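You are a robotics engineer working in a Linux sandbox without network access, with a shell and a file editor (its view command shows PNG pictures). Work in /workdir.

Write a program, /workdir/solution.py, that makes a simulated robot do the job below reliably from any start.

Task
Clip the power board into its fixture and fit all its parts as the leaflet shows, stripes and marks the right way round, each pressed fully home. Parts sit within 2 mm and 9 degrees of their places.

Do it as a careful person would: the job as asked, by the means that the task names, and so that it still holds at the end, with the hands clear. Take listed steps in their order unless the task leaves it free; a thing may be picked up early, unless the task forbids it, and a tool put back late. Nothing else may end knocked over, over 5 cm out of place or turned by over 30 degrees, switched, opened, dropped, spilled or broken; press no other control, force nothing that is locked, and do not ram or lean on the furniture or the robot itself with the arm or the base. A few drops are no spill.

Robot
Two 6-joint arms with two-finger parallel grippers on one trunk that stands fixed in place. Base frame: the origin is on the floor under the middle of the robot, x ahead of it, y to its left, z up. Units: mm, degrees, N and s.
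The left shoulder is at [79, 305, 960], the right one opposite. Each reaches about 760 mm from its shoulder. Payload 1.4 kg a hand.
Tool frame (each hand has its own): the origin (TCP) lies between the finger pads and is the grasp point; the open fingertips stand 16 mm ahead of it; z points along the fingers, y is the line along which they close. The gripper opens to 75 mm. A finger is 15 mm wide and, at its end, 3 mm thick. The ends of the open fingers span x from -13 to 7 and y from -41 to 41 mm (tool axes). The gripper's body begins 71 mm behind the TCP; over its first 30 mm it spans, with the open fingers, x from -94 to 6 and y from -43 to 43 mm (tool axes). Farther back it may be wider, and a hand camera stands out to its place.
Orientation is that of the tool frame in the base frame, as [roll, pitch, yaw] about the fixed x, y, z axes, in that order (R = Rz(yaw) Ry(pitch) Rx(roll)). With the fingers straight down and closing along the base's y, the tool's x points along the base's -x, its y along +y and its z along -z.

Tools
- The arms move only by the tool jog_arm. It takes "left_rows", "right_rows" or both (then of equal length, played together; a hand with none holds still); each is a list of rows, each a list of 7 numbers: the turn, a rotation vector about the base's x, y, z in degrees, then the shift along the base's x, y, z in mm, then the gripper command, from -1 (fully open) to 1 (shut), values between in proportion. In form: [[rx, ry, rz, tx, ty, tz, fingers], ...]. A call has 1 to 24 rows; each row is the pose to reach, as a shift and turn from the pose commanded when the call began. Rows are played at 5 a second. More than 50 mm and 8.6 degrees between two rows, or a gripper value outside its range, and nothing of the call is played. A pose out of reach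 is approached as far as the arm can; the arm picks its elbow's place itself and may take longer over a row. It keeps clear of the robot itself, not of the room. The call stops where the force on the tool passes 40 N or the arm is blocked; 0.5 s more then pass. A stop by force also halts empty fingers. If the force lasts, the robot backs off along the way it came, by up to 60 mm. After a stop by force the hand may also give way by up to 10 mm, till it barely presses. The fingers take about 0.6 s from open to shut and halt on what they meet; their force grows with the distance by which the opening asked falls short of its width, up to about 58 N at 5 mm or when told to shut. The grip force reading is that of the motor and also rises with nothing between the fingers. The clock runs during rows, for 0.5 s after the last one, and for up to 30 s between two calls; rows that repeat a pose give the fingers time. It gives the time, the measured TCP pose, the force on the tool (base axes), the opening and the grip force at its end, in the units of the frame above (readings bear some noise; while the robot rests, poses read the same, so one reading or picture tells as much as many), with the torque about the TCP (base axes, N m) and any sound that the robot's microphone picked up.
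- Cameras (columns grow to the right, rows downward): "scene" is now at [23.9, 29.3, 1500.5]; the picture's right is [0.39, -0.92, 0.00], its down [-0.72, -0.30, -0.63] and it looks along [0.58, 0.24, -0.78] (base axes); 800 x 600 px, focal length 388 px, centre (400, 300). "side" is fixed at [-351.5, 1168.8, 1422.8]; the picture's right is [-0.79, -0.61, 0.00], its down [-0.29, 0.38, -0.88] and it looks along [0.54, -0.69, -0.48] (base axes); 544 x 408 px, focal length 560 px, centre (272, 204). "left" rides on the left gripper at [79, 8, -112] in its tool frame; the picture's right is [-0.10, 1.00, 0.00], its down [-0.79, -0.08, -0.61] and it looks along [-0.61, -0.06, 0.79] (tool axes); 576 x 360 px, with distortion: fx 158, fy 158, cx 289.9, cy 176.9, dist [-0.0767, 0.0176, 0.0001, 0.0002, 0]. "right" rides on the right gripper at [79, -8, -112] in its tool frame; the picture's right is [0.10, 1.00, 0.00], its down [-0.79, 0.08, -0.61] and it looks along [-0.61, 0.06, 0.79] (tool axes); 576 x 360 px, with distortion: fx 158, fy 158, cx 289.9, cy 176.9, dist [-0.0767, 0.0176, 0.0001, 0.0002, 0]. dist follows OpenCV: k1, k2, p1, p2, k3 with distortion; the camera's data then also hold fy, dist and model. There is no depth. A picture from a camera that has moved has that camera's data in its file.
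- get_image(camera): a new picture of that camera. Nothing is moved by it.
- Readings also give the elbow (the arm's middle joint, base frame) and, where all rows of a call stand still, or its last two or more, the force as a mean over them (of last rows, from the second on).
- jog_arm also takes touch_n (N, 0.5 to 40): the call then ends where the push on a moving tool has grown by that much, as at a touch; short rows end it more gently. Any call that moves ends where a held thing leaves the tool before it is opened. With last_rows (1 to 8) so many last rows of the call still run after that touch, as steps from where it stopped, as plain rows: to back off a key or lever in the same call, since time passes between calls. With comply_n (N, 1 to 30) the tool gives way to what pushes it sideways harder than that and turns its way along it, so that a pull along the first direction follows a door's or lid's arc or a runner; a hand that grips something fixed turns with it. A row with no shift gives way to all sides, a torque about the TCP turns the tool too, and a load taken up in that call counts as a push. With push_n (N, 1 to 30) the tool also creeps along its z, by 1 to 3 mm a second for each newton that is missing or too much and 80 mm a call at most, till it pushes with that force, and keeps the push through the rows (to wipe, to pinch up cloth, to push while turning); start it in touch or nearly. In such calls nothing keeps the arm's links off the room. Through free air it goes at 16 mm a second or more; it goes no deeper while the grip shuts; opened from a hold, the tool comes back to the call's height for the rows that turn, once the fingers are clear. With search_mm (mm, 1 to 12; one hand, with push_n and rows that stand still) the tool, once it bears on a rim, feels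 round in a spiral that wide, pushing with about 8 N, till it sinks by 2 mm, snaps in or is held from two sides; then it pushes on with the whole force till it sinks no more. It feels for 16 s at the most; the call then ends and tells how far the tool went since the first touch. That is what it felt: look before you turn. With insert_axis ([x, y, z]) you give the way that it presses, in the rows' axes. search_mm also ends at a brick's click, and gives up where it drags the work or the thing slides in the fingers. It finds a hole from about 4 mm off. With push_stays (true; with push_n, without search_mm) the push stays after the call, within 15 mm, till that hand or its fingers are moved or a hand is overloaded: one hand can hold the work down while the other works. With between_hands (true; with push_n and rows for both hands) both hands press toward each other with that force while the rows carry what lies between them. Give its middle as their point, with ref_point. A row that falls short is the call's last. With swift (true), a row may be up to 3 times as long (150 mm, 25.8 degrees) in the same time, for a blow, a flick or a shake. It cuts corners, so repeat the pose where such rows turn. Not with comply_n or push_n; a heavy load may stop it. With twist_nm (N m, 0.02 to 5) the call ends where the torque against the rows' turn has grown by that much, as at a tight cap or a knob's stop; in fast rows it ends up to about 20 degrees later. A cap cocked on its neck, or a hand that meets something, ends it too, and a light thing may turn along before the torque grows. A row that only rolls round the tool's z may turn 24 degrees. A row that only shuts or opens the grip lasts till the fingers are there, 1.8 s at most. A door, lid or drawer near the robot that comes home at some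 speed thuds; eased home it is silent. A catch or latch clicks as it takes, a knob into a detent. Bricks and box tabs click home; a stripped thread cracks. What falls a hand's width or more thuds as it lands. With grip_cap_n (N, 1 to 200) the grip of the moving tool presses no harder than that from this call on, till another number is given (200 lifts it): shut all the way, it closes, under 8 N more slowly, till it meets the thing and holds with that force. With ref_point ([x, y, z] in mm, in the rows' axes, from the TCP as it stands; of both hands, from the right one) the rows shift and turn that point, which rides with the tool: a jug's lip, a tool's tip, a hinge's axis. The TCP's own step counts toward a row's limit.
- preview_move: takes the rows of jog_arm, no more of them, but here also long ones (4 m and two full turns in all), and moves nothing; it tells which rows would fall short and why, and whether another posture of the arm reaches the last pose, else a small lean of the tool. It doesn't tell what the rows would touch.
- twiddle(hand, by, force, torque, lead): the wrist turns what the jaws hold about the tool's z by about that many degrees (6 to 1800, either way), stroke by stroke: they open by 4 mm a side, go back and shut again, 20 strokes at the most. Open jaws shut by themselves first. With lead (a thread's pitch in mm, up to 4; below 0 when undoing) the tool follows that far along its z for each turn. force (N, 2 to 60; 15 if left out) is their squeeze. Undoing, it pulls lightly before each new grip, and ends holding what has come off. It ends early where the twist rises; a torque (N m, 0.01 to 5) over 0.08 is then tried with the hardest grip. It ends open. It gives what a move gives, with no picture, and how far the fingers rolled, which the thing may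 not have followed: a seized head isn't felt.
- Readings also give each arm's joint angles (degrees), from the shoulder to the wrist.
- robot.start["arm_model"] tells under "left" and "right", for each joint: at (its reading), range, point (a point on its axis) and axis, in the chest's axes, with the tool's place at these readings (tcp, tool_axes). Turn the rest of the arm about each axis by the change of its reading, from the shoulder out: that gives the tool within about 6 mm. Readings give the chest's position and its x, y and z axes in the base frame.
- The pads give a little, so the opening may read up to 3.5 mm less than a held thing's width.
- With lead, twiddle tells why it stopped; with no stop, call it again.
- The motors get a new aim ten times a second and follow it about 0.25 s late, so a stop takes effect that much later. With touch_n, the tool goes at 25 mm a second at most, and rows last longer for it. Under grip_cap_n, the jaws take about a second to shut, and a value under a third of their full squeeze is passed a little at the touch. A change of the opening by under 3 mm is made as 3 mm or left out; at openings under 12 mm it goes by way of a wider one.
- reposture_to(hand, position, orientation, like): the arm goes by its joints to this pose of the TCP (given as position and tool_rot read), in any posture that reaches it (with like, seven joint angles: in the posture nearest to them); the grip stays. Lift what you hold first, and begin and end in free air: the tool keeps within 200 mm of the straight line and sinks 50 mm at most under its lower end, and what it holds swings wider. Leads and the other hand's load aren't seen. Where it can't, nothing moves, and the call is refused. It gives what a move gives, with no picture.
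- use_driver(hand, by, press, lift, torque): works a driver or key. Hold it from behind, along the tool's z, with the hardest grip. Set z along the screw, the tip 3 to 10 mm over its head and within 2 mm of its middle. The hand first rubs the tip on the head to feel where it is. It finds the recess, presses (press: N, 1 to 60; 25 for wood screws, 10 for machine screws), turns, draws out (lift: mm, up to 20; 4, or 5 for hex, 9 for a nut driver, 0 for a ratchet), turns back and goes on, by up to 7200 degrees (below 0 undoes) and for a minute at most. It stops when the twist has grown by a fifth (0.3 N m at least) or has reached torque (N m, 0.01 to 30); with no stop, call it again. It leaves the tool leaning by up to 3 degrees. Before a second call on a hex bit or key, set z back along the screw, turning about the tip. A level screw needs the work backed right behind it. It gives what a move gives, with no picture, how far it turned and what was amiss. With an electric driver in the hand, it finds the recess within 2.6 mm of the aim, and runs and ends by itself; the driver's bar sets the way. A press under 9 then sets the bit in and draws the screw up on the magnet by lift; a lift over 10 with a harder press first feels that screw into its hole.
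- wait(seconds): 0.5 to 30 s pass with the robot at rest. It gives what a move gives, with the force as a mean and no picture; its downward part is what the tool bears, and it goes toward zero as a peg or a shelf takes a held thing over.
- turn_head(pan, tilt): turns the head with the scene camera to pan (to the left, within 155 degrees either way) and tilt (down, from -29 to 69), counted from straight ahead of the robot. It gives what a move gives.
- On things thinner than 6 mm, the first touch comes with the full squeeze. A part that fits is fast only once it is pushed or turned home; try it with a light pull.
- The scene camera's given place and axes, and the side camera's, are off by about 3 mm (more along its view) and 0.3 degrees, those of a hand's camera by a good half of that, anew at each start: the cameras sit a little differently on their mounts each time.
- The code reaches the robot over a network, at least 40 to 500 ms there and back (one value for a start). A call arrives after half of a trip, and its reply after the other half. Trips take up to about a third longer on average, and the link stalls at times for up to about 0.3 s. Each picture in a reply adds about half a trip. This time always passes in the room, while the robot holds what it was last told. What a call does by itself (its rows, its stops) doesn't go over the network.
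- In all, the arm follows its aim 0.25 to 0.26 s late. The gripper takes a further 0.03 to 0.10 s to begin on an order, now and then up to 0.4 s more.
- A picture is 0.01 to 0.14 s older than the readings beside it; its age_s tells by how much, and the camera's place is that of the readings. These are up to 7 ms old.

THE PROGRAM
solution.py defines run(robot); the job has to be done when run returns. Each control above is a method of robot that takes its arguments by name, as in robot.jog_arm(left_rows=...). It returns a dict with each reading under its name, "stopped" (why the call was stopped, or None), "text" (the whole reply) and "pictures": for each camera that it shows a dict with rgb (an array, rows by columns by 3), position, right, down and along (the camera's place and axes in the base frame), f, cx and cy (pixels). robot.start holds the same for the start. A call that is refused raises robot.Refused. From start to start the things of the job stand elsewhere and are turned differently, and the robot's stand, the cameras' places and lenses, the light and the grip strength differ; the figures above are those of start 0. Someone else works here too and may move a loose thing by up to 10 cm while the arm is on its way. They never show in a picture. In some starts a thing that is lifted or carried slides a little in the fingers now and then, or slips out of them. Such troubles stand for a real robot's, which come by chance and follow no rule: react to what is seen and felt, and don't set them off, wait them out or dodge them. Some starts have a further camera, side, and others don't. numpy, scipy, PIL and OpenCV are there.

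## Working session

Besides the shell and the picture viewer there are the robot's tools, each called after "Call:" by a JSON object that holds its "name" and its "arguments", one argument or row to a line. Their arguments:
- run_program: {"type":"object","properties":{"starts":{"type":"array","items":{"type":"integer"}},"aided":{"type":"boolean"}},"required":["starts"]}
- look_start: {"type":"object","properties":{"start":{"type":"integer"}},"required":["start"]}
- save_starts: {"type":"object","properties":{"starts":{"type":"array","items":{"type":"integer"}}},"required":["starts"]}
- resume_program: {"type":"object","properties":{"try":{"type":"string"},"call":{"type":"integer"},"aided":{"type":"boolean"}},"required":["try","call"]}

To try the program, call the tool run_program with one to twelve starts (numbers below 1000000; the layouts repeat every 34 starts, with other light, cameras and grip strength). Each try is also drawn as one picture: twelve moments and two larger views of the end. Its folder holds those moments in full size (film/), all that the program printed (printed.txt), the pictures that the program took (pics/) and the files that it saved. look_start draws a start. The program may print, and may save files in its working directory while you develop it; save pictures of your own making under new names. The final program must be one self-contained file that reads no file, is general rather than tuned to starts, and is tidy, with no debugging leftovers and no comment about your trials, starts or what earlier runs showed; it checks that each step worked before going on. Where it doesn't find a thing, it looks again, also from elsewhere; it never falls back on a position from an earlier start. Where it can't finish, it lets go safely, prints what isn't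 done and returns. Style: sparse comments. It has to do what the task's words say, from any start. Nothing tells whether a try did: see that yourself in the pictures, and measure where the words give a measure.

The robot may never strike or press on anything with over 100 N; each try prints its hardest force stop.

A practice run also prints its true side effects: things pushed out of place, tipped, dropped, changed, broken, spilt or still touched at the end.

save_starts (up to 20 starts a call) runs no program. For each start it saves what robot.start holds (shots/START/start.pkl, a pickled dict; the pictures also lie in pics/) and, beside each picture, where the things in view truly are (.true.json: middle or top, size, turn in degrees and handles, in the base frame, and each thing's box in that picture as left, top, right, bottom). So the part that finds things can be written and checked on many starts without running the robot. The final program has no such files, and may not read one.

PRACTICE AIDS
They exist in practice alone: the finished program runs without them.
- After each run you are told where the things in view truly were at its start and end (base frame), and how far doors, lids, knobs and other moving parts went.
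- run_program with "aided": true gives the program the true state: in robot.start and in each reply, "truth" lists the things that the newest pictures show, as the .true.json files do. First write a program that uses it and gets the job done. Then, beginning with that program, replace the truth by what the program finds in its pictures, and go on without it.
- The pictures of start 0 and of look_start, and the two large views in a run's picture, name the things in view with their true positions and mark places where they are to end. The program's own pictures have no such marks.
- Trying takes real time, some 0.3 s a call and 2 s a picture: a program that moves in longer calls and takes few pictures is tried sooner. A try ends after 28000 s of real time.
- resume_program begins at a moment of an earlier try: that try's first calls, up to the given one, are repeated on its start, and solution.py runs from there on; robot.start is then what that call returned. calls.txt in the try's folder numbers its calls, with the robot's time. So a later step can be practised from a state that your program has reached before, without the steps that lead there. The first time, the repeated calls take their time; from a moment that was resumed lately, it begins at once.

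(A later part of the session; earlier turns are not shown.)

```bash
cd /workdir && cat src/g_find.py
```

```text
# ---------------------------------------------------------------- finding the things

class Map:
    """The table as a picture shows it, redrawn from straight above."""

    STEP = 2.0
    LEVEL = TABLE + 9
    LENS = Lens({"f": 5000 / STEP, "cx": 420, "cy": 210, "rgb": np.zeros((420, 840))})
    CAMERA = pose(np.array([[0, -1, 0], [-1, 0, 0], [0, 0, -1]]), (500, 0, LEVEL + 5000))
    POINTS = apply(CAMERA, 5000 * LENS.rays((0, 0, 840, 420)))

    def __init__(self, picture):
        self.source, self.uv = picture, picture.project(self.POINTS).astype(np.float32)
        self.whole = (0, 0, picture.lens.width, picture.lens.height)
        self.free = ~grow(np.isfinite(nearest(picture, self.whole)), 2)
        self.shown = (self.warp(self.free) > 0.99) & (norm(self.POINTS - picture.camera[:3, 3], axis=2) < 1.9 * (picture.camera[2, 3] - TABLE))
        rgb = self.warp(picture.rgb)
        hues = shades(blur(rgb, 1.5))[..., :2]
        bluish = self.shown & (hues[..., 1] < -10)
        self.colour = np.median(rgb[bluish], 0) if bluish.any() else np.zeros(3, np.float32)
        self.plain = self.shown & (norm(hues - shades(self.colour)[:2], axis=2) < 0.55 * norm(shades(self.colour)[:2]))
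        self.picture = Picture(self.LENS, np.where(self.shown[..., None], rgb, self.colour), self.CAMERA)

    def warp(self, img):
        return cv2.remap(img.astype(np.float32), self.uv, None, cv2.INTER_LINEAR)

    @classmethod
    def at(cls, img, places):
        u, v = np.clip(cls.LENS.project(apply(inv(cls.CAMERA), places)).round().astype(int), 0, (839, 419)).T
        return img[v, u]

    def cover(self, things):
        return self.warp(np.isfinite(nearest(replace(self.source, others=things), self.whole))) > 0.5

    def table(self):
        """The table's top, with all that is on it."""
        _, labels, stats, _ = cv2.connectedComponentsWithStats(cv2.erode(self.plain.astype(np.uint8), np.ones((5, 5))))
        largest = np.argmax(np.r_[0, stats[1:, cv2.CC_STAT_AREA]])
        hull = cv2.convexHull(cv2.findNonZero((labels == largest).astype(np.uint8)))
        return cv2.fillConvexPoly(np.zeros(labels.shape, np.uint8), hull, 1) > 0

    def greenest(self):
        red, yellow, _ = np.moveaxis(shades(self.picture.rgb), -1, 0)
        u, v = cv2.minMaxLoc(blur(((red < -25) & (yellow > -5)).astype(np.float32), 25))[3]
        return self.POINTS[v, u]

    def locate(self, model, level, yaws, tilt=0.1, keep=2, middle=CAMERA[:3, 3], reach=800):
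        """Where a flat thing lies."""
        middle = middle * (1, 1, 0) + level * UP
        poses = [pose(rz(rad(yaw)), middle) for yaw in yaws]
        found = Search(self.picture, middle, norm(model.box.half), reach).best(model, poses, keep, -1e8)
        fits = [fit(self.source, model, T, spread((8, 8, tilt), (tilt, tilt, 6)), (2.5, 2.5, 1.5, 0.8, 0)) for _, T in found]
        return max(fits, key=lambda e: e.gain, default=Estimate(poses[0], None))

    def oddness(self, things):
        """How much each spot differs from the bare table and the big things on it."""
        seen = self.source.rgb.astype(np.float32)
        drawn, cover = np.zeros_like(seen), np.zeros(seen.shape[:2], bool)
        for k, (model, T) in enumerate(things):
            c = fit(replace(self.source, others=self.source.others + things[k + 1:]), model, T, spread(3, 0.5), (2, 1, 0, 0)).last
            if c:
                drawn[c.cut][c.region], cover[c.cut][c.region] = c.drawn[c.region], True
        table = np.where((cover | ~self.free)[..., None], fill_in(seen, self.free & ~cover, 8), seen).astype(np.uint8)
        size = 2 * int(40 * self.source.lens.f / (self.source.camera[2, 3] - TABLE)) + 1
        expected, seen = blur(np.where(cover[..., None], drawn, cv2.medianBlur(table, size)).astype(np.float32), 0.6), blur(seen, 0.6)
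        shadow = np.clip(seen.sum(2) / (expected.sum(2) + 1), 0.5, 1)[..., None]
        expected, seen, around = shades(expected * shadow), shades(seen), np.ones((3, 3))
        more, less = np.maximum(seen - cv2.dilate(expected, around), 0), np.maximum(cv2.erode(expected, around) - seen, 0)
        return self.warp(norm(more + less, axis=2)) * self.shown

    def blobs(self, oddness, least):
        """The places where something seems to lie, the plainest first."""
        within = np.hypot(self.POINTS[..., 0] - 60, np.abs(self.POINTS[..., 1]) - 300) < 770
        strength, places = blur(np.minimum(oddness, 30) * within, 2.5), []
        while strength.max() > least and len(places) < 25:
            spot = cv2.minMaxLoc(strength)[3]
            weight = cv2.circle(np.zeros_like(strength), spot, 11, 1, -1) * strength ** 2
            places.append(np.tensordot(weight, self.POINTS, 2) / weight.sum())
            cv2.circle(strength, spot, 15, 0, -1)
        return places


class Scout(Bench):
    def nearer(self, place):
        return self.arms["left" if place[1] > 0 else "right"]

    def spare(self):
        return [part for part in self.parts if not part.slot and not part.holder]

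    def bodies(self, own=None):
        """What hides the table from the head's camera, or from an arm's own: the robot, and the parts that are held or fitted."""
        balls = np.concatenate([limbs(arm.hand, arm.q)[:-2] for arm in self.arms.values() if arm is not own])
        arms = Model([Solid("black", *[near(c, 55) for c in P]) for P in balls])
        hands = [(gripper(arm.hand, round(arm.gap), arm is not own), arm.tool) for arm in self.arms.values()]
        return [(PLINTH, np.eye(4)), (arms, np.eye(4))] + hands + self.loose(self.board, *self.spare())

    def find_fixture(self, view):
        found = view.locate(OPEN_FIXTURE, TABLE + 11.1, range(-130, -45, 8))
        if found.match < 0.4:
            raise Trouble("the fixture is not to be seen")
        level = pose(rz(heading(found.T)), (*found.T[:2, 3], TABLE + 11.1))
        self.fixture = Thing(self.belief, "fixture", Kind(OPEN_FIXTURE), level, spread(0.01, 0.001))
        self.clips = dict.fromkeys(PIVOTS, 0)

    def find_board(self, view):
        for reach in (60, 800):
            found = view.locate(BOARD.model, TABLE + 18, range(0, 360, 6), 6, 4, view.greenest(), reach)
            if found.match > 0.5 and found.presence > 0.3 and found.gain > 0:
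                break
        else:
            raise Trouble("the board is not to be seen")
        self.board = Thing(self.belief, "board", BOARD, found.T, spread(6, 4))
        self.board.rivals = [(pose(rz(math.pi)), 0.0)]

    def find_leaflet(self, picture):
        F, found = self.fixture.T, []
        for x in (-120, 0, 120):
            poses = [pose(F[:3, :3] @ rz(rad(turn)), apply(F, (x, 240, TABLE - F[2, 3]))) for turn in range(-30, 31, 6)]
            found += Search(picture, apply(poses[5], LEAFLET.middle), 280, 100).best(LEAFLET, poses, 1)
        fits = [fit(picture, LEAFLET, T, spread((12, 12, 0.1), (0.5, 0.1, 4)), (4, 2.5, 1.5, 0.8)) for _, T in found]
        self.furnished(fits)
        return [(LEAFLET, e.T) for e in sorted(fits, key=lambda e: -e.gain)[:1] if e.match > 0.2 and e.presence > 0.3]

    def furnished(self, finds):
        pass

    def survey(self, pan=0, least=13):
        """Goes over the whole table with the head's camera; gives the places where unknown things lie."""
        for arm in self.arms.values():
            self.park(arm)
        self.rig.take(self.rig.robot.turn_head(pan=pan, tilt=56))
        picture, self.unknown = self.rig.picture("scene"), []
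        self.chart(replace(picture, others=self.bodies()))
        view = Map(replace(picture, others=self.bodies() + self.leaflet))
        oddness = view.oddness(self.flats()) * self.top
        self.plain = cv2.distanceTransform((self.top & view.plain & (oddness < 9)).astype(np.uint8), cv2.DIST_L2, 3) * Map.STEP
        for part in self.spare():
            cover = view.cover([(part.model, part.T)])
            if (cover & view.shown).sum() > 0.7 * cover.sum() and np.mean(oddness[cover & view.shown] > 8) < 0.2:
                self.parts.remove(part)
        return self.strays(view, oddness, least)

    def overlook(self, patch, least=13):
        """The same for a patch of the table, with a hand's camera."""
        arm = self.nearer(patch.middle)
        self.make_way(arm, patch.middle)
        if not self.face(arm, patch):
            return []
        shot = View(self, arm)
        if patch is self.fixture:
            shot.observe(patch)
        view = Map(replace(shot.picture(), others=self.bodies(arm) + self.leaflet))
        return self.strays(view, view.oddness(self.flats()) * (self.top | view.table()), least)

    def strays(self, view, oddness, least):
        self.charted(view, oddness)
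        return view.blobs(oddness * ~grow(view.cover(self.loose(self.mounted and self.board)), 3), least)

    def chart(self, picture):
        """Finds the big things."""
        view = Map(picture)
        self.top = view.table()
        if not self.fixture:
            self.find_fixture(view)
        if not self.board:
            self.find_board(view)
        self.leaflet = self.leaflet or self.find_leaflet(picture)
        self.furniture, ahead = [], deg(heading(self.fixture.T))
        for model, span in zip(PLATES + (REST,), (45, 90, 90)):
            found = Map(replace(picture, others=picture.others + self.leaflet + self.flats())).locate(model, TABLE, ahead + np.arange(-span, span, 9))
            self.furnished([found])
            if found.match > 0.4 and found.presence > 0.3 and found.gain > 0:
                self.furniture.append((model, found.T))
        self.props = [] if self.mounted else [(Model([Solid("white", 100, 85, (-40, -3))]), self.board.T)]

    def charted(self, *a):
        pass

    def flats(self):
        return self.furniture + [(FIXTURE, self.fixture.T), (BOARD.model, self.board.T)] + self.clip_poses()

    def bare(self, spots):
        return Map.at(self.plain, spots) > 27

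    def ground(self, place, radius):
        """The lowest and the highest level that a thing at some place may lie on."""
        ring = np.array([(r * math.cos(a), r * math.sin(a)) for r in (0, radius / 2, radius) for a in rad(range(0, 360, 45))])
        levels = np.arange(TABLE, TABLE + 25, 0.5)
        P = np.dstack([np.broadcast_to((place[:2] + ring)[:, None], (len(ring), len(levels), 2)), np.tile(levels, (len(ring), 1))])
        inside = np.any([model.distance(apply(inv(T), P)) < 0.25 for model, T in self.flats() if model is not CLIP], 0)
        tops = np.where(inside, levels, TABLE).max(1)
        return tops.min(), tops.max()

    def sieve(self, picture, place):
        def on_table(spots):
            return Map.at(self.top, spots) | (norm((spots - place)[:, :2], axis=1) < 25)
        picture = replace(picture, others=picture.others + self.leaflet)
        return Sieve(picture, np.r_[place[:2], np.mean(self.ground(place, 15)) + 12], 28, self.flats(), on_table)

    def guesses(self, search, place, name):
        """The poses in which a kind of part would explain a picture best, with the doubt that goes with each."""
        kind = KINDS[name]
        size, found = norm(kind.model.box.half), []
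        low, high = self.ground(place, size)
        level, uneven = (low + high) / 2, min(high - low, 10)
        for k, (gain, T) in enumerate(search.best(kind.model, lying(kind.rests, place, level), 8)):
            gain, T = search.climb(kind.model, gain, T, range(0 if uneven > 2 and k < 4 else 2, 3))
            cov = spread((5, 5, 3 + uneven / 2), (5 + uneven / 2, 5 + uneven / 2, 8), pose(T[:3, :3].T, kind.model.middle))
            cov += spread(0, 30 * (np.arange(3) == kind.axis))
            estimate = fit(search.picture, kind.model, T, cov, (1.2, 0.7, 0, 0))
            if estimate.match + estimate.presence / 2 > 0.72 and min(estimate.match, estimate.presence) > 0.3 and estimate.gain > -30:
                found.append(((estimate.gain + 0.6 * gain) * (1 - 0.15 * kind.oddity(estimate.T)), estimate, T, cov))
        return sorted(found, key=lambda guess: -guess[0])

    def missing(self):
        return [name for name in KINDS if sum(part.name == name for part in self.parts) < sum(slot.kind == name for slot in SLOTS)]

    def classify(self, picture, place, wanted, least=0.075):
        """The kinds of part that a picture may show at a place, each with its score and the guesses at its pose; the best first."""
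        search, level, likely, found = self.sieve(picture, place), np.mean(self.ground(place, 15)), [], []
        keen = wanted if len(wanted) < 3 else ()
        for name, kind in KINDS.items():
            rests = kind.rests if name in keen else kind.rests[:6:2]
            likely += [(*best, name) for best in search.best(kind.model, lying(rests, place, level, 30), 1, -100)]
        likely.sort(key=lambda entry: -entry[0])
        for k, (gain, T, name) in enumerate(likely):
            if name in keen or k < 3 and gain > 0.3 * likely[0][0]:
                guesses = self.guesses(search, apply(T, KINDS[name].model.middle), name)
                size = ConvexHull(KINDS[name].model.hull).area * (picture.lens.f / norm(T[:3, 3] - picture.camera[:3, 3])) ** 1.5
                if guesses and guesses[0][0] > least * size and not self.belongs(picture, guesses[0][1]):
                    letdowns = sum(dud == name and norm((spot - place)[:2]) < 20 for dud, spot in self.duds)
                    found.append((guesses[0][0] * 0.6 ** letdowns, name, guesses))
        self.identified(place, {name: guesses for _, name, guesses in found}, {name: gain for gain, _, name in likely})
        return sorted(found, key=lambda entry: -entry[0])

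    def identify(self, lump):
        """Takes stock of the part at a lump's place, from a second side where the first leaves doubt."""
        place, arm = lump.middle, self.nearer(lump.middle)
        self.make_way(arm, place)
        for lead, least in ((1.6, 0.13), (0.5, 0.075)):
            if not self.face(arm, lump, shun=[(lump.model, lump.T)]):
                return
            view, count = View(self, arm), len(self.parts)
            lump.eyes.append(apply(inv(lump.T), arm.eye))
            while self.missing() and not self.explained(place):
                found = self.classify(view.picture(), place, self.missing(), least)
                score, name, guesses = next((entry for entry in found if entry[1] in self.missing()), (0, None, None))
                if score <= lead * max([0] + [entry[0] for entry in found if entry[1] != name]):
                    break
                self.parts.append(Thing(self.belief, name, KINDS[name], pose(None, place), np.eye(6)))
                self.recognise(view, self.parts[-1], guesses)
            if len(self.parts) > count:
                return

    def explained(self, place):
        return any(part.model.distance(apply(inv(part.world), place)) < 11 for part in self.parts)

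    def belongs(self, picture, found):
        """Whether what looks like a part is as well explained by one of the big things."""
        whole = np.zeros(picture.rgb.shape[:2])
        for model, T in self.flats():
            if found.last and model.distance(apply(inv(T), found.T[:3, 3])) < 30:
                c = fit(picture, model, T, spread(3, 4 if model is CLIP else 0.6), (2, 1, 0, 0)).last
                if c:
                    whole[c.cut] = np.maximum(whole[c.cut], c.gains)
        return not found.last or np.minimum(whole[found.last.cut], found.last.gains).clip(0).sum() > 0.6 * found.last.gains.clip(0).sum()

    def recognise(self, view, part, guesses):
        """Takes the best guess for a part's pose, and keeps the others in mind."""
        (_, best, T, cov), kind = guesses[0], part.kind
        part.put(T, cov)
        view.accept(part, view.measure(part, best.T))
        part.rivals = []
        part.suspect(kind.flips + [inv(best.T) @ other.T for _, other, _, _ in guesses[1:]], 0)
        view.weigh(part)

    def identified(self, *a):
        pass

    def in_fixture(self, place):
        return (np.abs(apply(inv(self.fixture.T), place)[:2]) < (140, 100)).all()

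    def inspect(self, places):
        """Takes a close look at the places that no known part accounts for; till the board is in, only in the fixture."""
        kept = [lump for lump in self.unknown if all(norm((lump[1][:3, 3] - place)[:2]) > 30 for place in places)]
        self.unknown = [(LUMP.model, pose(None, (*place[:2], TABLE))) for place in places] + kept
        while self.missing():
            efforts = [self.effort(T[:3, 3]) + 400 * k / len(self.missing()) if self.mounted or self.in_fixture(T[:3, 3]) else np.inf for k, (_, T) in enumerate(self.unknown)]
            if not np.isfinite(efforts).any():
                return
            lump = Thing(Belief(), "lump", LUMP, self.unknown.pop(int(np.argmin(efforts)))[1], np.eye(6))
            if not self.explained(lump.middle):
                self.identify(lump)
        self.unknown = []

    def effort(self, place):
        return norm(self.nearer(place).tip - place)

    def take_stock(self):
        """Looks for the missing parts, with the head and then from the hands, till all are known."""
        looks = [self.survey] + [partial(self.overlook, Thing(Belief(), "patch", BOARD, pose(None, (x, s * y, TABLE)), np.eye(6)))
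                                 for x, y in ((260, 200), (260, 620), (520, 480), (580, 150)) for s in (-1, 1)]
        for look in looks + [partial(self.overlook, self.fixture, 9), partial(self.survey, 25, 8), partial(self.survey, -25, 8)]:
            self.inspect(look())
            if not self.missing():
                return
```

```bash
cd /workdir && cat src/b_models.py
```

```text
# ---------------------------------------------------------------- shapes of the things

# Typical colour of a face that looks up, and how far a face may depart from it.
PAINTS = {
    "white": ((175, 170, 165), 25), "black": ((34, 33, 35), 20), "metal": ((125, 125, 127), 70),
    "purple": ((55, 36, 102), 15), "brown": ((80, 46, 38), 15), "blue": ((40, 100, 175), 15),
    "green": ((50, 135, 68), 15), "orange": ((165, 80, 35), 15), "yellow": ((190, 165, 45), 15),
    "copper": ((100, 66, 40), 25), "core": ((42, 98, 62), 20), "alloy": ((130, 130, 133), 40),
    "resist": ((26, 82, 45), 25), "ink": ((170, 112, 142), 25), "brass": ((110, 90, 35), 30),
    "amber": ((200, 135, 50), 20), "frame": ((52, 50, 56), 30), "floor": ((85, 86, 86), 30),
    "rail": ((135, 135, 133), 50), "pink": ((175, 115, 130), 20), "lid": ((125, 128, 135), 40),
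    "finger": ((42, 41, 42), 25), "shade": ((55, 55, 56), 40), "chrome": ((85, 90, 98), 50),
    "steel": ((135, 135, 136), 20), "hollow": ((66, 64, 60), 20), "table": ((80, 108, 135), 20),
}
PAINT = {name: k for k, name in enumerate(PAINTS)}
COLOURS = np.array([c for c, _ in PAINTS.values()], np.float32)
LEEWAY = np.array([d for _, d in PAINTS.values()], np.float32)
GLITTER = np.array([{"copper": 0.92, "chrome": 4}.get(name, 0) for name in PAINTS], np.float32)
CORNERS = np.array(list(itertools.product((-1, 1), repeat=3)), float)


class Solid:
    """A box, or a cylinder along one of its axes."""

    planes = np.zeros((0, 4))

    def __init__(self, paint, x, y, z, axis=None):
        span = np.array([(-s, s) if np.isscalar(s) else s for s in (x, y, z)], float)
        self.paint, self.axis = PAINT[paint], axis
        self.centre, self.half = span.mean(1), np.abs(span[:, 1] - span[:, 0]) / 2
        self.corners = self.centre + CORNERS * self.half

    def outline(self):
        """Points whose hull is the solid."""
        if self.axis is None:
            return self.corners
        ring = [(math.cos(a), math.sin(a), end) for a in rad(np.arange(0, 360, 15)) for end in (-1, 1)]
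        return self.centre + np.roll(ring, self.axis + 1, 1) * self.half

    def distance(self, P):
        d = np.abs(P - self.centre) - self.half
        if self.axis is not None:
            a, b = (self.axis + 1) % 3, (self.axis + 2) % 3
            d = np.stack([d[..., self.axis], np.hypot(P[..., a] - self.centre[a], P[..., b] - self.centre[b]) - self.half[a]], -1)
        return norm(np.maximum(d, 0), axis=-1) + np.minimum(d.max(-1), 0)


class Wedge(Solid):
    """The hull of some points."""

    def __init__(self, paint, points):
        points = np.array(points, float)
        super().__init__(paint, *zip(points.min(0), points.max(0)))
        self.corners = points
        self.planes = np.unique(ConvexHull(points).equations.round(5), axis=0)

    def distance(self, P):
        return (P @ self.planes[:, :3].T + self.planes[:, 3]).max(-1)


def near(c, r):
    return c - r, c + r


def post(paint, x, y, r, z):
    return Solid(paint, near(x, r), near(y, r), z, 2)


class Model:
    """Solids in a thing's own frame; marks(points, normals, paints) recolours spots on them."""

    def __init__(self, solids, marks=None, ink=None):
        self.solids, self.marks, self.ink = solids, marks, ink
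        corners = np.concatenate([s.corners for s in solids])
        self.box = Solid("black", *zip(corners.min(0), corners.max(0)))

    def distance(self, P):
        return np.min([s.distance(P) for s in self.solids], 0)

    @cached_property
    def hull(self):
        points = np.concatenate([s.outline() for s in self.solids])
        return points[ConvexHull(points).vertices]

    @cached_property
    def middle(self):
        return np.average([s.centre for s in self.solids], 0, [s.half.prod() for s in self.solids])

    def resting(self, down):
        """The pose on a level with one side down and the middle over the origin."""
        R = rx(math.pi) if down[2] > 0.999 else rotation(unit(np.cross(down, -UP)) * math.acos(-down[2]))
        return pose(R, [*-(R @ self.middle)[:2], -(self.hull @ R[2]).min()])


def mark(paints, where, paint):
    paints[where] = PAINT[paint]


PIN = 5.0


def pins(places):
    return [post("metal", x, y, 0.55, (-PIN + 0.3, 0)) for x, y in places]


def capacitor(paint, r, height, pitch):
    def marks(P, N, paints):
        lid = (N[:, 2] > 0.9) & (np.hypot(P[:, 0], P[:, 1]) < r - 1.2)
        mark(paints, lid, "lid")
        mark(paints, lid & (P[:, 0] < -0.45 * r), "white")
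        mark(paints, (P[:, 0] < -0.87 * r) & (np.abs(N[:, 2]) < 0.5) & (P[:, 2] < height - 0.6), "white")
    return Model([post(paint, 0, 0, r, (0.4, height))] + pins([(-pitch / 2, 0), (pitch / 2, 0)]), marks)


def terminal(paint, ways):
    xs = 10.0 * (np.arange(ways) - (ways - 1) / 2)

    def marks(P, N, paints):
        off = np.abs(P[:, :1] - xs).min(1)
        mark(paints, (N[:, 2] > 0.9) & (np.hypot(off, P[:, 1] - 2.2) < 1.1), "black")
        mark(paints, (N[:, 1] < -0.9) & (off < 2.9) & (np.abs(P[:, 2] - 7) < 3.5), "black")
    body = Wedge(paint, [(s * 5 * ways, y, z) for s in (-1, 1) for y, z in ((-7, 0), (-7, 13.4), (-3.3, 19), (7, 19), (7, 0))])
    return Model([body] + [post("steel", x, 2.2, 2.6, (18, 20.1)) for x in xs] + pins([(x, 0) for x in xs]), marks)


def header():
    def marks(P, N, paints):
        mark(paints, (N[:, 2] > 0.9) & (np.abs(P[:, 0]) < 4.1) & (np.abs(P[:, 1]) < 10.2), "hollow")
    return Model([Solid("white", 5.9, 12, (0, 15)), Solid("white", (5.9, 8), 4, (7, 15))] + pins([(0, -6), (0, 6)]), marks)


def relay():
    def marks(P, N, paints):
        top = (N[:, 2] > 0.9) & (np.abs(P[:, 1]) < 5.7)
        mark(paints, top & (np.abs(P[:, 0] + 11.5) < 2), "white")
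        mark(paints, top & (np.abs(P[:, 0] - 2.5) < 8.5) & (np.abs(P[:, 1]) < 1.6) & (P[:, 0] % 1 < 0.45), "white")
    return Model([Solid("blue", 14.5, 6.5, (0, 20.5))] + pins([(-10, -3.75), (-10, 3.75), (10, 0)]), marks)


def choke():
    def marks(P, N, paints):
        ring = paints == PAINT["copper"]
        r = np.hypot(P[:, 0], P[:, 2] - 15)
        mark(paints, ring & (np.abs(P[:, 0]) < 0.41 * r), "core")
        mark(paints, ring & (r < 4), "black")
    return Model([Solid("white", 12.9, 9, (0, 3)), Solid("copper", 12.7, 6.9, near(15, 12.7), 1),
                  Solid("white", 1, 7.6, (3, 27.8))] + pins(itertools.product((-9, 9), (-6, 6))), marks)


def transformer():
    def marks(P, N, paints):
        top = (N[:, 2] > 0.9) & (P[:, 2] > 31)
        mark(paints, top & (np.abs(P[:, 0]) < 15.6) & (np.abs(P[:, 1]) < 5.5), "yellow")
        mark(paints, top & (np.hypot(P[:, 0] + 18, P[:, 1] + 3.5) < 2.9), "white")
        mark(paints, (N[:, 1] < -0.9) & (np.abs(P[:, 0]) < 7) & (np.abs(P[:, 2] - 17) < 4.5), "lid")
    z = (6, 29.8)
    coil = [Solid("yellow", 14.5, 11.5, z), Solid("yellow", 9.5, 16.5, z)]
    coil += [post("yellow", x, y, 5, z) for x in (-9.5, 9.5) for y in (-11.5, 11.5)]
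    legs = pins([(-12, -13), (12, -13), (-12, 13), (0, 13), (12, 13)])
    return Model([Solid("black", 21, 7.5, (0, 32)), Solid("black", 18.5, 17.5, (0, 4.5))] + coil + legs, marks)


def regulator():
    def marks(P, N, paints):
        mark(paints, (np.abs(P[:, 0]) < 16.5) & (P[:, 1] > -3.1) & (P[:, 1] < 10) & (np.abs(N[:, 2]) < 0.5), "shade")
    fins = [Solid("alloy", near(x, 0.8), (-4, 11.5), (0, 39)) for x in np.linspace(-16.2, 16.2, 7)]
    device = [Solid("black", 8, (-11.5, -6.5), (6, 26))]
    legs = pins([(-14, 3.8), (14, 3.8), (-5, -9.4), (0, -9.4), (5, -9.4)])
    return Model([Solid("alloy", 17, (-6.5, -3), (0, 39))] + fins + device + legs, marks)


def fuse():
    def marks(P, N, paints):
        mark(paints, np.abs(P[:, 0]) > 9.7, "alloy")
        mark(paints, np.abs(P[:, 0]) > 11.5, "chrome")
    return Model([Solid("white", 19, 5, 5, 0)], marks)


INK_STEP = 0.25
HOLDER = np.array([-16.0, -7.0])


def silkscreen():
    """How much white there is on the board, as a picture."""
    k = 4 / INK_STEP
    img = np.zeros((int(130 * k), int(200 * k)), np.uint8)

    def at(x, y):
        return round((x + 100) * k), round((65 - y) * k)

    def disc(x, y, r, value=255, start=0, end=360):
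        cv2.ellipse(img, at(x, y), (round(r * k),) * 2, 0, start, end, value, -1)

    def patch(x, y, w, h, value=255):
        cv2.rectangle(img, at(x - w / 2, y - h / 2), at(x + w / 2, y + h / 2), value, -1)

    def text(words, x, y, w, h):
        sheet = np.zeros((90, 60 * len(words)), np.uint8)
        cv2.putText(sheet, words, (10, 70), cv2.FONT_HERSHEY_SIMPLEX, 2, 255, 8)
        u, v, du, dv = cv2.boundingRect(sheet)
        (a, b), (c, d) = at(x - w / 2, y + h / 2), at(x + w / 2, y - h / 2)
        img[b:d, a:c] = cv2.resize(sheet[v:v + dv, u:u + du], (c - a, d - b), interpolation=cv2.INTER_AREA)

    for slot in SLOTS:
        kind, (x, y) = KINDS[slot.kind], slot.place
        w, h = kind.outline
        if kind.axis == 2:
            disc(x, y, w / 2 + 0.3)
            disc(x, y, w / 2 - 0.3, 0)
            disc(x, y, w / 2, 255, 90 + slot.turn, 270 + slot.turn)
        elif w:
            patch(x, y, w + 0.6, h + 0.6)
            patch(x, y, w - 0.6, h - 0.6, 0)
        if slot.kind == "relay":
            patch(x - w / 2 + 1.4, y, 2.8, h)
        for hole in slot.holes():
            disc(*hole, 2.4, 170)
            disc(*hole, 1.15, 0)
    patch(91, -7, 3.2, 8.2)
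    disc(-5, 31, 2.2)
    for x in (-92, 92):
        disc(x, -58, 3.6, 170)
        disc(x, -58, 2.2, 0)
    cv2.fillConvexPoly(img, np.array([at(-97, 62), at(-85, 62), at(-97, 50)]), 235)
    for words, x, y, w in (("C1", -68, 52, 8.6), ("C2", -32, 52, 8.8), ("U2", 70, 52.2, 8.8), ("L1", -66.2, 6.8, 8),
                           ("C3", 31.8, 5.8, 8.8), ("C4", 56.9, 5.8, 9), ("J3", 82, 9.6, 8.2), ("F1", -16, -19, 8),
                           ("J1", -64.2, -34.2, 7.8), ("K1", -20, -34.6, 8.8), ("K2", 19, -34.6, 9), ("J2", 64, -34.2, 8),
                           ("PWR-48", -10.9, -60, 22), ("REV B", 12.3, -60, 17.4)):
        text(words, x, y, w, 5 if len(words) == 2 else 4)
    img = cv2.resize(img, None, fx=0.25, fy=0.25, interpolation=cv2.INTER_AREA)
    return cv2.GaussianBlur(img.astype(np.float32) / 255, (0, 0), 0.8)


def board_model():
    x, y = HOLDER
    holder = [Solid("black", near(x, 22), near(y, 8), (0, 8))]
    holder += [Solid("black", near(x + s * 21, 1), near(y, 4.2), (8, 14.5)) for s in (-1, 1)]
    holder += [Solid("brass", near(x + s * 14.4, 3.5), near(y + t * 6.3, 0.9), (8, 19.5)) for s in (-1, 1) for t in (-1, 1)]
    return Model([Solid("resist", 100, 65, (-1.6, 0))] + holder, ink=silkscreen())


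def fixture_model():
    def marks(P, N, paints):
        x, y = P[:, 0], P[:, 1]
        top = (N[:, 2] > 0.9) & (np.abs(P[:, 2]) < 0.1)
        mark(paints, top & (x > -117.8) & (y - 82 > 1.3 * (x + 103.3)), "yellow")
        mark(paints, top & (np.abs(x - 1.5) < 48) & (np.abs(y + 74) < 2.6), "lid")
        screw = np.hypot(np.abs(np.abs(x) - 80) - 40, np.abs(y) - 86) < 1.6
        mark(paints, screw & (N[:, 2] > 0.9), "black")
    solids = [Solid("floor", 100, 65, (-12, -10.3))]
    for s in (-1, 1):
        solids += [Solid("frame", (s * 100.5, s * 130), 90, (-12, 0)), Solid("frame", 100.5, (s * 65.5, s * 90), (-12, 0)),
                   Solid("frame", (s * 95, s * 100.5), 65.5, (-12, -1.8)), Solid("frame", 95, (s * 60, s * 65.5), (-12, -1.8)),
                   Solid("frame", (s * 86, s * 95), (-60, -52), (-12, -1.8)), post("metal", s * 92, -58, 1.6, (-2, 1.5)),
                   Solid("rail", 130, (s * 82, s * 90), (0, 4))]
        solids += [Solid("floor", (s * 130, s * 146), near(y, 10), (-12, -9)) for y in (-60, 60)]
    return Model(solids, marks)


def clip_model():
    return Model([Solid("amber", (-7.5, 15.3), 4.9, (0.3, 3.4)), Solid("amber", (-6.5, 14.4), 2.1, (3.4, 15.5)),
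                  post("metal", 0, 0, 2, (15, 16))])


# Sections of a finger: z, the x of its slanted edge, its inner and its outer face.
FINGER = (16, -5, 0, 2.9), (-8, -26.5, 0.7, 6.8), (-46, -70, 3.2, 22.3), (-52, -94, 3.2, 27), (-66, -94, 3.2, 27)
EDGE = 6.5


def leaflet_model():
    def marks(P, N, paints):
        x, z = P[:, 0], P[:, 2]
        mark(paints, (np.abs(np.abs(np.abs(x) - 100) - 50) < 41) & (np.abs(z % 81 - 34) < 22) & (z < 230) & ((z > 80) | (x < -100)), "floor")
        mark(paints, (np.abs(np.abs(x - 53) - 79) < 53) & (np.abs(z - 46) < 29), "black")
    return Model([Wedge("white", [(x, y + t, z) for x in (-211, 211) for y, z in ((0, 0), (150, 266)) for t in (0, 6)])], marks)


def wing(pivot, turn):
    """A swing clip on the fixture, from open at 0 degrees to shut at 90."""
    return pose(rz(np.sign(pivot[1]) * rad(90 + np.sign(pivot[0]) * turn)), (*pivot, 0))


@lru_cache(32)
def fingers(gap, pieces=2):
    return Model([Wedge("finger", [(x, s * (gap / 2 + y), z) for z, slant, *faces in FINGER[k:k + 2] for x in (slant, EDGE) for y in faces])
                  for s in (-1, 1) for k in range(pieces)])


@lru_cache(32)
def gripper(hand, gap, camera=True):
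    y = 9 * SIDE[hand]
    body = [Solid("finger", (-94, 7), 43, (-92, -65)), post("finger", -44, 0, 29, (-200, -92))]
    stalk = [Solid("finger", (-20, 90), near(y, 10), (-130, -113)), Solid("finger", (73, 103), near(y, 12), (-139, -109))]
    return Model(fingers(gap, 4).solids + body + stalk * camera)


@lru_cache(64)
def bulk(hand, gap, leeway=0):
    """Balls (x, y, z, radius) that fill the gripper; leeway lets it swing by some degrees about the fingertips."""
    balls = []
    for z in (14.6, 11, 7, 2, -4, -11, -19, -28, -39, -54):
        slant, inner, outer = (np.interp(-z, [-f[0] for f in FINGER], [f[k] for f in FINGER]) for k in (1, 2, 3))
        r = (outer - inner) / 2
        for x in np.linspace(slant + r, EDGE - r, int((EDGE - slant) / (2.5 + 1.3 * r)) + 1):
            balls += [(x, s * (gap / 2 + inner + r), z, r + max(-0.04 * z, 0)) for s in (-1, 1)]
    balls += [(x, y, -78, 20) for x in (-81, -56, -31, -6) for y in (-30, -10, 10, 30)]
    balls += [(-44, 0, z, 34) for z in (-110, -140, -170)] + [(x, 9 * SIDE[hand], -122, 13) for x in (0, 20, 40, 60)]
    balls = np.array(balls + [(88, 9 * SIDE[hand], -124, 19)])
    balls[:, 3] += rad(leeway) * np.hypot(balls[:, 0], balls[:, 2] - 16)
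    return balls


class Pinch(Solid):
    """Two opposite faces to grip: those of a box across one axis."""

    def __init__(self, across, x, y, z):
        super().__init__("black", x, y, z)
        self.across = across


@dataclass(eq=False)
class Kind:
    """A sort of part: its outline on the board, its grips, its flattest side, and the axis that it is round about."""
    model: Model
    outline: tuple = (0, 0)
    pinches: tuple = ()
    down: tuple = (0, 0, -1)
    axis: int = None
    marked: bool = True
    makeshift: tuple = ()
    vague: float = 0.4
    snaps: bool = False
    weight: float = 0.1

    @cached_property
    def ends(self):
        box = self.model.box
        return Pinch(2 if self.axis is None else self.axis, *zip(box.centre - box.half, box.centre + box.half))

    def spins(self, step):
        return [np.eye(4)] if self.axis is None else list(pose(about(self.axis, rad(np.arange(0, 360, step)))))

    @cached_property
    def alike(self):
        """Turns that change nothing."""
        return np.array([np.eye(4)] if self.marked else [pose(rz(a)) @ S for a in (0, math.pi) for S in self.spins(15)])

    @cached_property
    def flips(self):
        """Turns that leave the bulk as it is, but not the marks or the pins."""
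        centre = pose(None, self.model.middle)
        halves = [np.eye(4)] + [pose(about(k, math.pi)) for k in (range(3) if self.axis is None else (0,))]
        turns = [centre @ H @ S @ inv(centre) for H in halves for S in self.spins(30)]
        return [T for T in turns if angle(T, self.alike).min() > 1]

    @cached_property
    def rests(self):
        """The ways in which the part can lie on a level, the likeliest first."""
        downs = []
        for down in [S[:3, :3] @ self.down for S in self.spins(45)] + [*np.eye(3), *-np.eye(3)] * (self.axis != 0):
            if all((self.alike[:, :3, :3] @ other @ down).max() < 0.9 for other in downs):
                downs.append(down)
        return [self.model.resting(down) for down in downs]

    @cached_property
    def steady(self):
        """The rests on which it doesn't topple."""
        ways = rz(rad(np.arange(0, 360, 10)))[:, :, 0]
        feet = [P[P[:, 2] < 0.6] for P in (apply(T, self.model.hull) for T in self.rests)]
        return [T for T, P in zip(self.rests, feet) if ((P @ ways.T).max(0).min() > 1.5 if self.axis is None else abs(T[2, self.axis]) < 0.1)]

    def oddity(self, T):
        """From 0 for the likeliest way to lie to 1 for one that needs a prop."""
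        tilts = [deg(math.acos(min(rest[2, :3] @ T[2, :3], 1))) for rest in self.steady]
        return min((min(tilts) / 16) ** 2 + 0.3 * (np.argmin(tilts) > 0), 1) if self.axis is None else 0


@dataclass
class Slot:
    kind: str
    place: tuple
    turn: int = 0

    @property
    def seat(self):
        return pose(rz(rad(self.turn)), (*self.place, 13.5 * (self.kind == "fuse")))

    @property
    def entry(self):
        """Where the hand lets go: the fuse is laid on its clips."""
        return shifted(self.seat, 6 * UP * (self.kind == "fuse"))

    def holes(self):
        legs = [s.centre for s in KINDS[self.kind].model.solids if s.centre[2] < -1]
        return [(rz(rad(self.turn)) @ c)[:2] + self.place for c in legs]


KINDS = {
    "header": Kind(header(), (14, 25.6), (Pinch(1, 6, 12, (0, 15)),), (0.94, 0, -0.342), makeshift=(Pinch(0, (-6, 8), 4, (7, 14)),)),
    "fuse": Kind(fuse(), (0, 0), (Pinch(1, 12, 5.1, 1.5), Pinch(0, 19, 4.4, 4.4)), axis=0, marked=False, vague=1.2),
    "choke": Kind(choke(), (27.8, 19.6), (Pinch(1, 10, 7.5, (6, 26)), Pinch(0, 12.5, 7, (12, 18))), marked=False),
    "small capacitor": Kind(capacitor("purple", 8, 24.8, 7.5), (18, 18), (Pinch(1, 1.5, 8, (0, 25)),), (-1, 0, 0), 2),
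    "relay": Kind(relay(), (31, 14.8), (Pinch(1, 14.5, 6.5, (0, 20.5)), Pinch(0, 14.5, 6.5, (0, 20.5)))),
    "four-way terminal": Kind(terminal("orange", 4), (41.8, 15.6), (Pinch(1, 20, 7, (0, 15)), Pinch(0, 20, 7, (0, 19))), (0, -1, 0), snaps=True),
    "three-way terminal": Kind(terminal("green", 3), (32, 15.6), (Pinch(1, 15, 7, (0, 15)), Pinch(0, 15, 7, (0, 19))), (0, -1, 0), snaps=True),
    "transformer": Kind(transformer(), (43.6, 36.8), (Pinch(1, 9.5, 16.5, (6, 29)), Pinch(0, 21, 7.5, (0, 32))), weight=1.5),
    "regulator": Kind(regulator(), (35.8, 26), (Pinch(0, 17, (-6.5, 11.5), (0, 39)), Pinch(1, 8, 11.5, (6, 26))), (0, -1, 0), snaps=True),
    "large capacitor": Kind(capacitor("brown", 12.5, 40.5, 10), (26.8, 26.8), (Pinch(1, 1.5, 12.5, (0, 40.5)),), (-1, 0, 0), 2, snaps=True),
}
SLOTS = [
    Slot("header", (82, -7)), Slot("fuse", tuple(HOLDER)),
    Slot("choke", (-66, -7)), Slot("small capacitor", (32, -7)), Slot("small capacitor", (57, -7), 180),
    Slot("relay", (-20, -46)), Slot("relay", (19, -46)),
    Slot("four-way terminal", (64, -46)), Slot("three-way terminal", (-64, -46)),
    Slot("transformer", (20, 35)),
    Slot("regulator", (70, 35)), Slot("large capacitor", (-32, 35)), Slot("large capacitor", (-68, 35)),
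]
BOARD = Kind(board_model(), (0, 0), tuple(Pinch(axis, near(HOLDER[0], 22), near(HOLDER[1], 8), (0, 7)) for axis in (0, 1)), weight=1.2)
LUMP = Kind(Model([post("black", 0, 0, 20, (0, 32))]))
PIVOTS = list(itertools.product((-109, 109), (-28, 28)))
FIXTURE, CLIP = fixture_model(), clip_model()
OPEN_FIXTURE = Model(FIXTURE.solids + [Solid("amber", near(x, s.half[1]), y + np.sign(y) * np.array(near(s.centre[0], s.half[0])),
                                             near(s.centre[2], s.half[2])) for x, y in PIVOTS for s in CLIP.solids[:2]], FIXTURE.marks)
LEAFLET = leaflet_model()
PLATES = (Model([Solid("pink", 100, 90, (0, 9)), Solid("pink", (-98, -60), (-61, -43), (9, 18))]), Model([Solid("pink", 120, 32, (0, 9))]))
REST = Model([Solid("white", 75, 45, (0, 3))] + [Solid("white", (s * 63, s * 75), 45, (0, 22)) for s in (-1, 1)])
SEAT = pose(None, (0, 0, 0.9))
PLINTH = Model([Solid("black", (-75, 160), 414, (878, 895)), post("black", 0, 0, 110, (0, 880)), post("black", -46, 0, 45, (890, 1450))]
               + [post("black", 60, y, 55, (890, 1000)) for y in (-300, 300)])
```

```bash
cd /workdir && cat solution.py sm.py lg.py && sed -n 95,195p src/a_geometry.py
```

```text
import sys; sys.path.insert(0,'/workdir')
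from exp import *
CAP[0]=1250
class X(Dev):
    def tz(s,part,what):
        t=[t for t in s.truth(part.holder.hand) if t['name']==part.name];c=part.middle
        t=min(t,key=lambda t:norm(c-t['centre']));s.log('  TRUE',what,t['centre'],t['foot_top_z'],t['yaw'],t['tilt'],tw(inv(s.board.T@s.slot.seat)@part.world))
    def push_home(s,part,slot):
        arm=part.holder;s.slot=slot;s.rig.snapped=False;bias=np.zeros(2)
        at=lambda x,y,z:s.board.T@slot.seat@pose(None,(x,y,PIN+z))@inv(part.T)
        off=lambda:(inv(s.board.T@slot.seat)@part.world)[:3,3]
        arm.settle(at(0,0,6));s.look(arm,s.board)
        for k,spot in enumerate([(0,4),(0,0),(0,0),(1,0),(-1,0),(0,1),(0,-1),(1,1),(-1,-1),(1,-1),(-1,1)]):
            arm.glide(at(*off()[:2],5),*[at(*(spot-bias),z) for z in (5,4,2.5,1,-.5,-2,-3,-4)])
            l=off();bias+=(l[:2]-spot)/(min(k,4)+1.5);s.tz(part,f'dab {spot}')
            if k:
                s.press(arm,part.middle,16 if k%2 else 31);s.tz(part,'pressed')
                if s.rig.snapped: return True
        arm.glide(at(*off()[:2],5),at(0,0,35),step=10)
        return False
def run(robot): go(robot,cls=X,skip=range(8,19))
import sys,glob,re
for run in sorted(glob.glob(f'runs/{sys.argv[1]}*')):
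    print('#',run[5:],end='')
    txt=open(run+'/log.txt').read()
    for l in txt.split('\n'):
        if m:=re.match(r'(\d+) == (\w+) ?(.*?) call (\d+)',l): print(f' {m[2]}@{m[1]}',end='');last=l
        elif m:=re.match(r'\d+ TROUBLE (?:the )?(.*)',l): print(f' <{m[1]}>',end='')
        elif 'FAILED' in l: print(' FAILED',end='')
        elif '!!' in l: print(' !'+('arm' if 'other arm' in l else 'body' if 'body' in l else 'joint' if 'joint' in l else l.split('!!')[1][3:60]),end='')
    print(' |',last.split('call')[1]);
    for m in re.finditer(r'(File "[^\n]*\n[^\n]*\n(?:[ ~^]*\n)?\w*(Error|Refused)[^\n]*)',txt): print(m[1])
import sys,glob,re
run=sorted(glob.glob(f'runs/{sys.argv[1]}*'))[0] if not glob.glob(f'runs/{sys.argv[1]}') else f'runs/{sys.argv[1]}';a,b=map(float,sys.argv[2:4]);drop=sys.argv[4] if len(sys.argv)>4 else 'board 0|fixture 0|furn'
dabs=[]
for l in open(run+'/log.txt'):
    m=re.match(r'(\d+) ',l)
    if m: t=int(m[1])
    if not a<=t<=b or re.search(drop,l): continue
    l=re.sub(r'\s+',' ',l).replace('[ ','[').replace('np.int64','').replace('array','').replace('. ',' ').replace('.]',']').replace('-0 ','0 ').replace(', ',',').replace(' 0.',' .').replace('-0.','-.')
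    if ' dab ' in l: dabs.append(l);continue
    if dabs: print(dabs[-1],'z:',' '.join(d.split(']')[1].split()[-1] for d in dabs[:-1]));dabs=[]
    print(l[:170])
    return np.asarray(v, float) / np.maximum(norm(v, axis=-1, keepdims=True), 1e-9)


def angle(A, B):
    return deg(np.arccos(np.clip(((A[..., :3, :3] * B[..., :3, :3]).sum((-1, -2)) - 1) / 2, -1, 1)))


def heading(T):
    return math.atan2(T[1, 0], T[0, 0])


def aim(yaw, lean, roll=0.0):
    """Tool orientation: its camera looks toward yaw, and the fingers lean that way from straight down."""
    return rz(rad(yaw)) @ rx(rad(roll)) @ ry(rad(180 - lean))


# ---------------------------------------------------------------- arm

LIMITS = rad([[-148, 173], [-88, 118], [28, 175], [-88, 88], [-88, 88], [-118, 118]])
UPPER, FORE, BEND = 264.0, math.hypot(245, 60), math.atan2(60, 245)
FLANGE = np.array([44, 0, 166.3])
LINK_MASSES = 1.2, 1.0, 0.45, 0.4, 0.6
LINK_CENTRES = (0, 0, 132), (-50, 0, 120), (0, 0, 55), (0, 0, 35), (-40, 0, -85)
GIVE = rad([0, 0.06, 0.03, 0.4, 0.3, 0.3])
BACKLASH = rad([0.19, 0.06, 0.02, 0.02, 0.05, 0.07])
FRICTION = rad([0.24, 0.84, 0.33, 0.25, 0.33, 0.3])
STIFFNESS = np.array([80.0, 80, 80, 10, 10, 10])


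def links(hand, q):
    """Frames at the shoulder, the elbow, the wrist's two joints and the TCP."""
    s, q = SIDE[hand], np.moveaxis(q, -1, 0)
    R = rz(-s * q[0])
    shoulder = pose(R @ ry(q[1]), [60, s * 300, 960] + R @ [20, 0, 0])
    elbow = shoulder @ pose(ry(q[2]), [0, 0, UPPER])
    wrist = elbow @ pose(ry(q[3]), [-60, 0, 245])
    swivel = wrist @ pose(rx(-s * q[4]), [0, 0, 74])
    R = rz(-s * q[5])
    return shoulder, elbow, wrist, swivel, swivel @ pose(R, R @ FLANGE)


def forward(hand, q):
    return links(hand, q)[-1]


def inverse(hand, T):
    """Joint angles for tool poses; out of reach, the elbow comes out beyond its limit."""
    s, R = SIDE[hand], T[..., :3, :3]
    x, y, z = np.moveaxis(T[..., :3, 3] - R @ FLANGE - (60, s * 300, 960), -1, 0)
    turn = np.arctan2(y, x)
    M = rz(-turn) @ R
    pitch = np.arctan2(M[..., 0, 2], M[..., 2, 2]) % (2 * math.pi)
    r, z = np.hypot(x, y) - 20 - 74 * np.sin(pitch), z - 74 * np.cos(pitch)
    c = np.clip((r * r + z * z - UPPER ** 2 - FORE ** 2) / (2 * UPPER * FORE), -1, 1)
    bend = np.arccos(c)
    lift = np.arctan2(r, z) - np.arctan2(FORE * np.sin(bend), UPPER + FORE * c)
    return np.stack([-s * turn, lift, bend + BEND, pitch - lift - bend - BEND,
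                     s * np.arcsin(np.clip(M[..., 1, 2], -1, 1)), -s * np.arctan2(M[..., 1, 0], M[..., 1, 1])], -1)


def berth(hand, q):
    """Room between a hand and the space round the trunk that the robot keeps it out of."""
    balls = np.array([(x, y, -78, 35) for x in (-81, -6) for y in (-30, 30)] + [(-44, 0, -150, 36), (40, 0, -122, 30), (88, 0, -124, 22)])
    beyond = np.abs(apply(forward(hand, q), balls[:, :3]) - (0, 0, 842)) - (166, 445, 38)
    return (norm(np.maximum(beyond, 0), axis=-1) - balls[:, 3]).min(-1)


def slack(hand, q):
    """Degrees, roughly, to the nearest joint limit or the trunk."""
    return np.minimum(deg(np.minimum(q - LIMITS[:, 0], LIMITS[:, 1] - q).min(-1)), berth(hand, q) / 2 + 2)


def limbs(hand, q):
    """Middles of balls, about 50 mm in radius, that fill an arm from its upper half on; the last two are the hand."""
    frames = links(hand, q)
    spots = ([(0, 0, 110), (0, 0, 190)], [(0, 0, 0), (-55, 0, 60), (-60, 0, 120), (-60, 0, 180)], [(0, 0, 0)], [(0, 0, 0)],
             [(-44, 0, -90), (0, 0, -10)])
    return np.concatenate([apply(T, P) for T, P in zip(frames, spots)], -2)


def axes(hand, frames):
    """Direction of each joint's axis, and a point on it."""
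    s, (shoulder, elbow, wrist, swivel, tool) = SIDE[hand], frames
    ways = [(0, 0, -s), shoulder[:3, 1], elbow[:3, 1], wrist[:3, 1], -s * swivel[:3, 0], -s * tool[:3, 2]]
    return np.array(ways), np.array([(60, s * 300, 960)] + [T[:3, 3] for T in (shoulder, elbow, wrist, swivel, swivel)])


def sag(hand, q):
    """How far the arm's weight bends each joint beyond its reading."""
    frames = links(hand, q)
    ways, points = axes(hand, frames)
    centres = np.array([apply(T, c) for T, c in zip(frames, LINK_CENTRES)])
    moments = np.cross(centres - points[:, None], -9.81e-3 * UP) * (np.arange(1, 6) >= np.arange(6)[:, None])[..., None]
    return GIVE * np.einsum("jk,jlk,l->j", ways, moments, LINK_MASSES)


def mount(hand):
    """The hand camera in the tool frame."""
    s = SIDE[hand]
    along, right = unit([-0.6088, -0.0598 * s, 0.791]), unit([-0.0598 * s, 0.6088, 0])
    return pose(np.stack([right, np.cross(along, right), along], 1), [78.6, 7.4 * s, -112])
```

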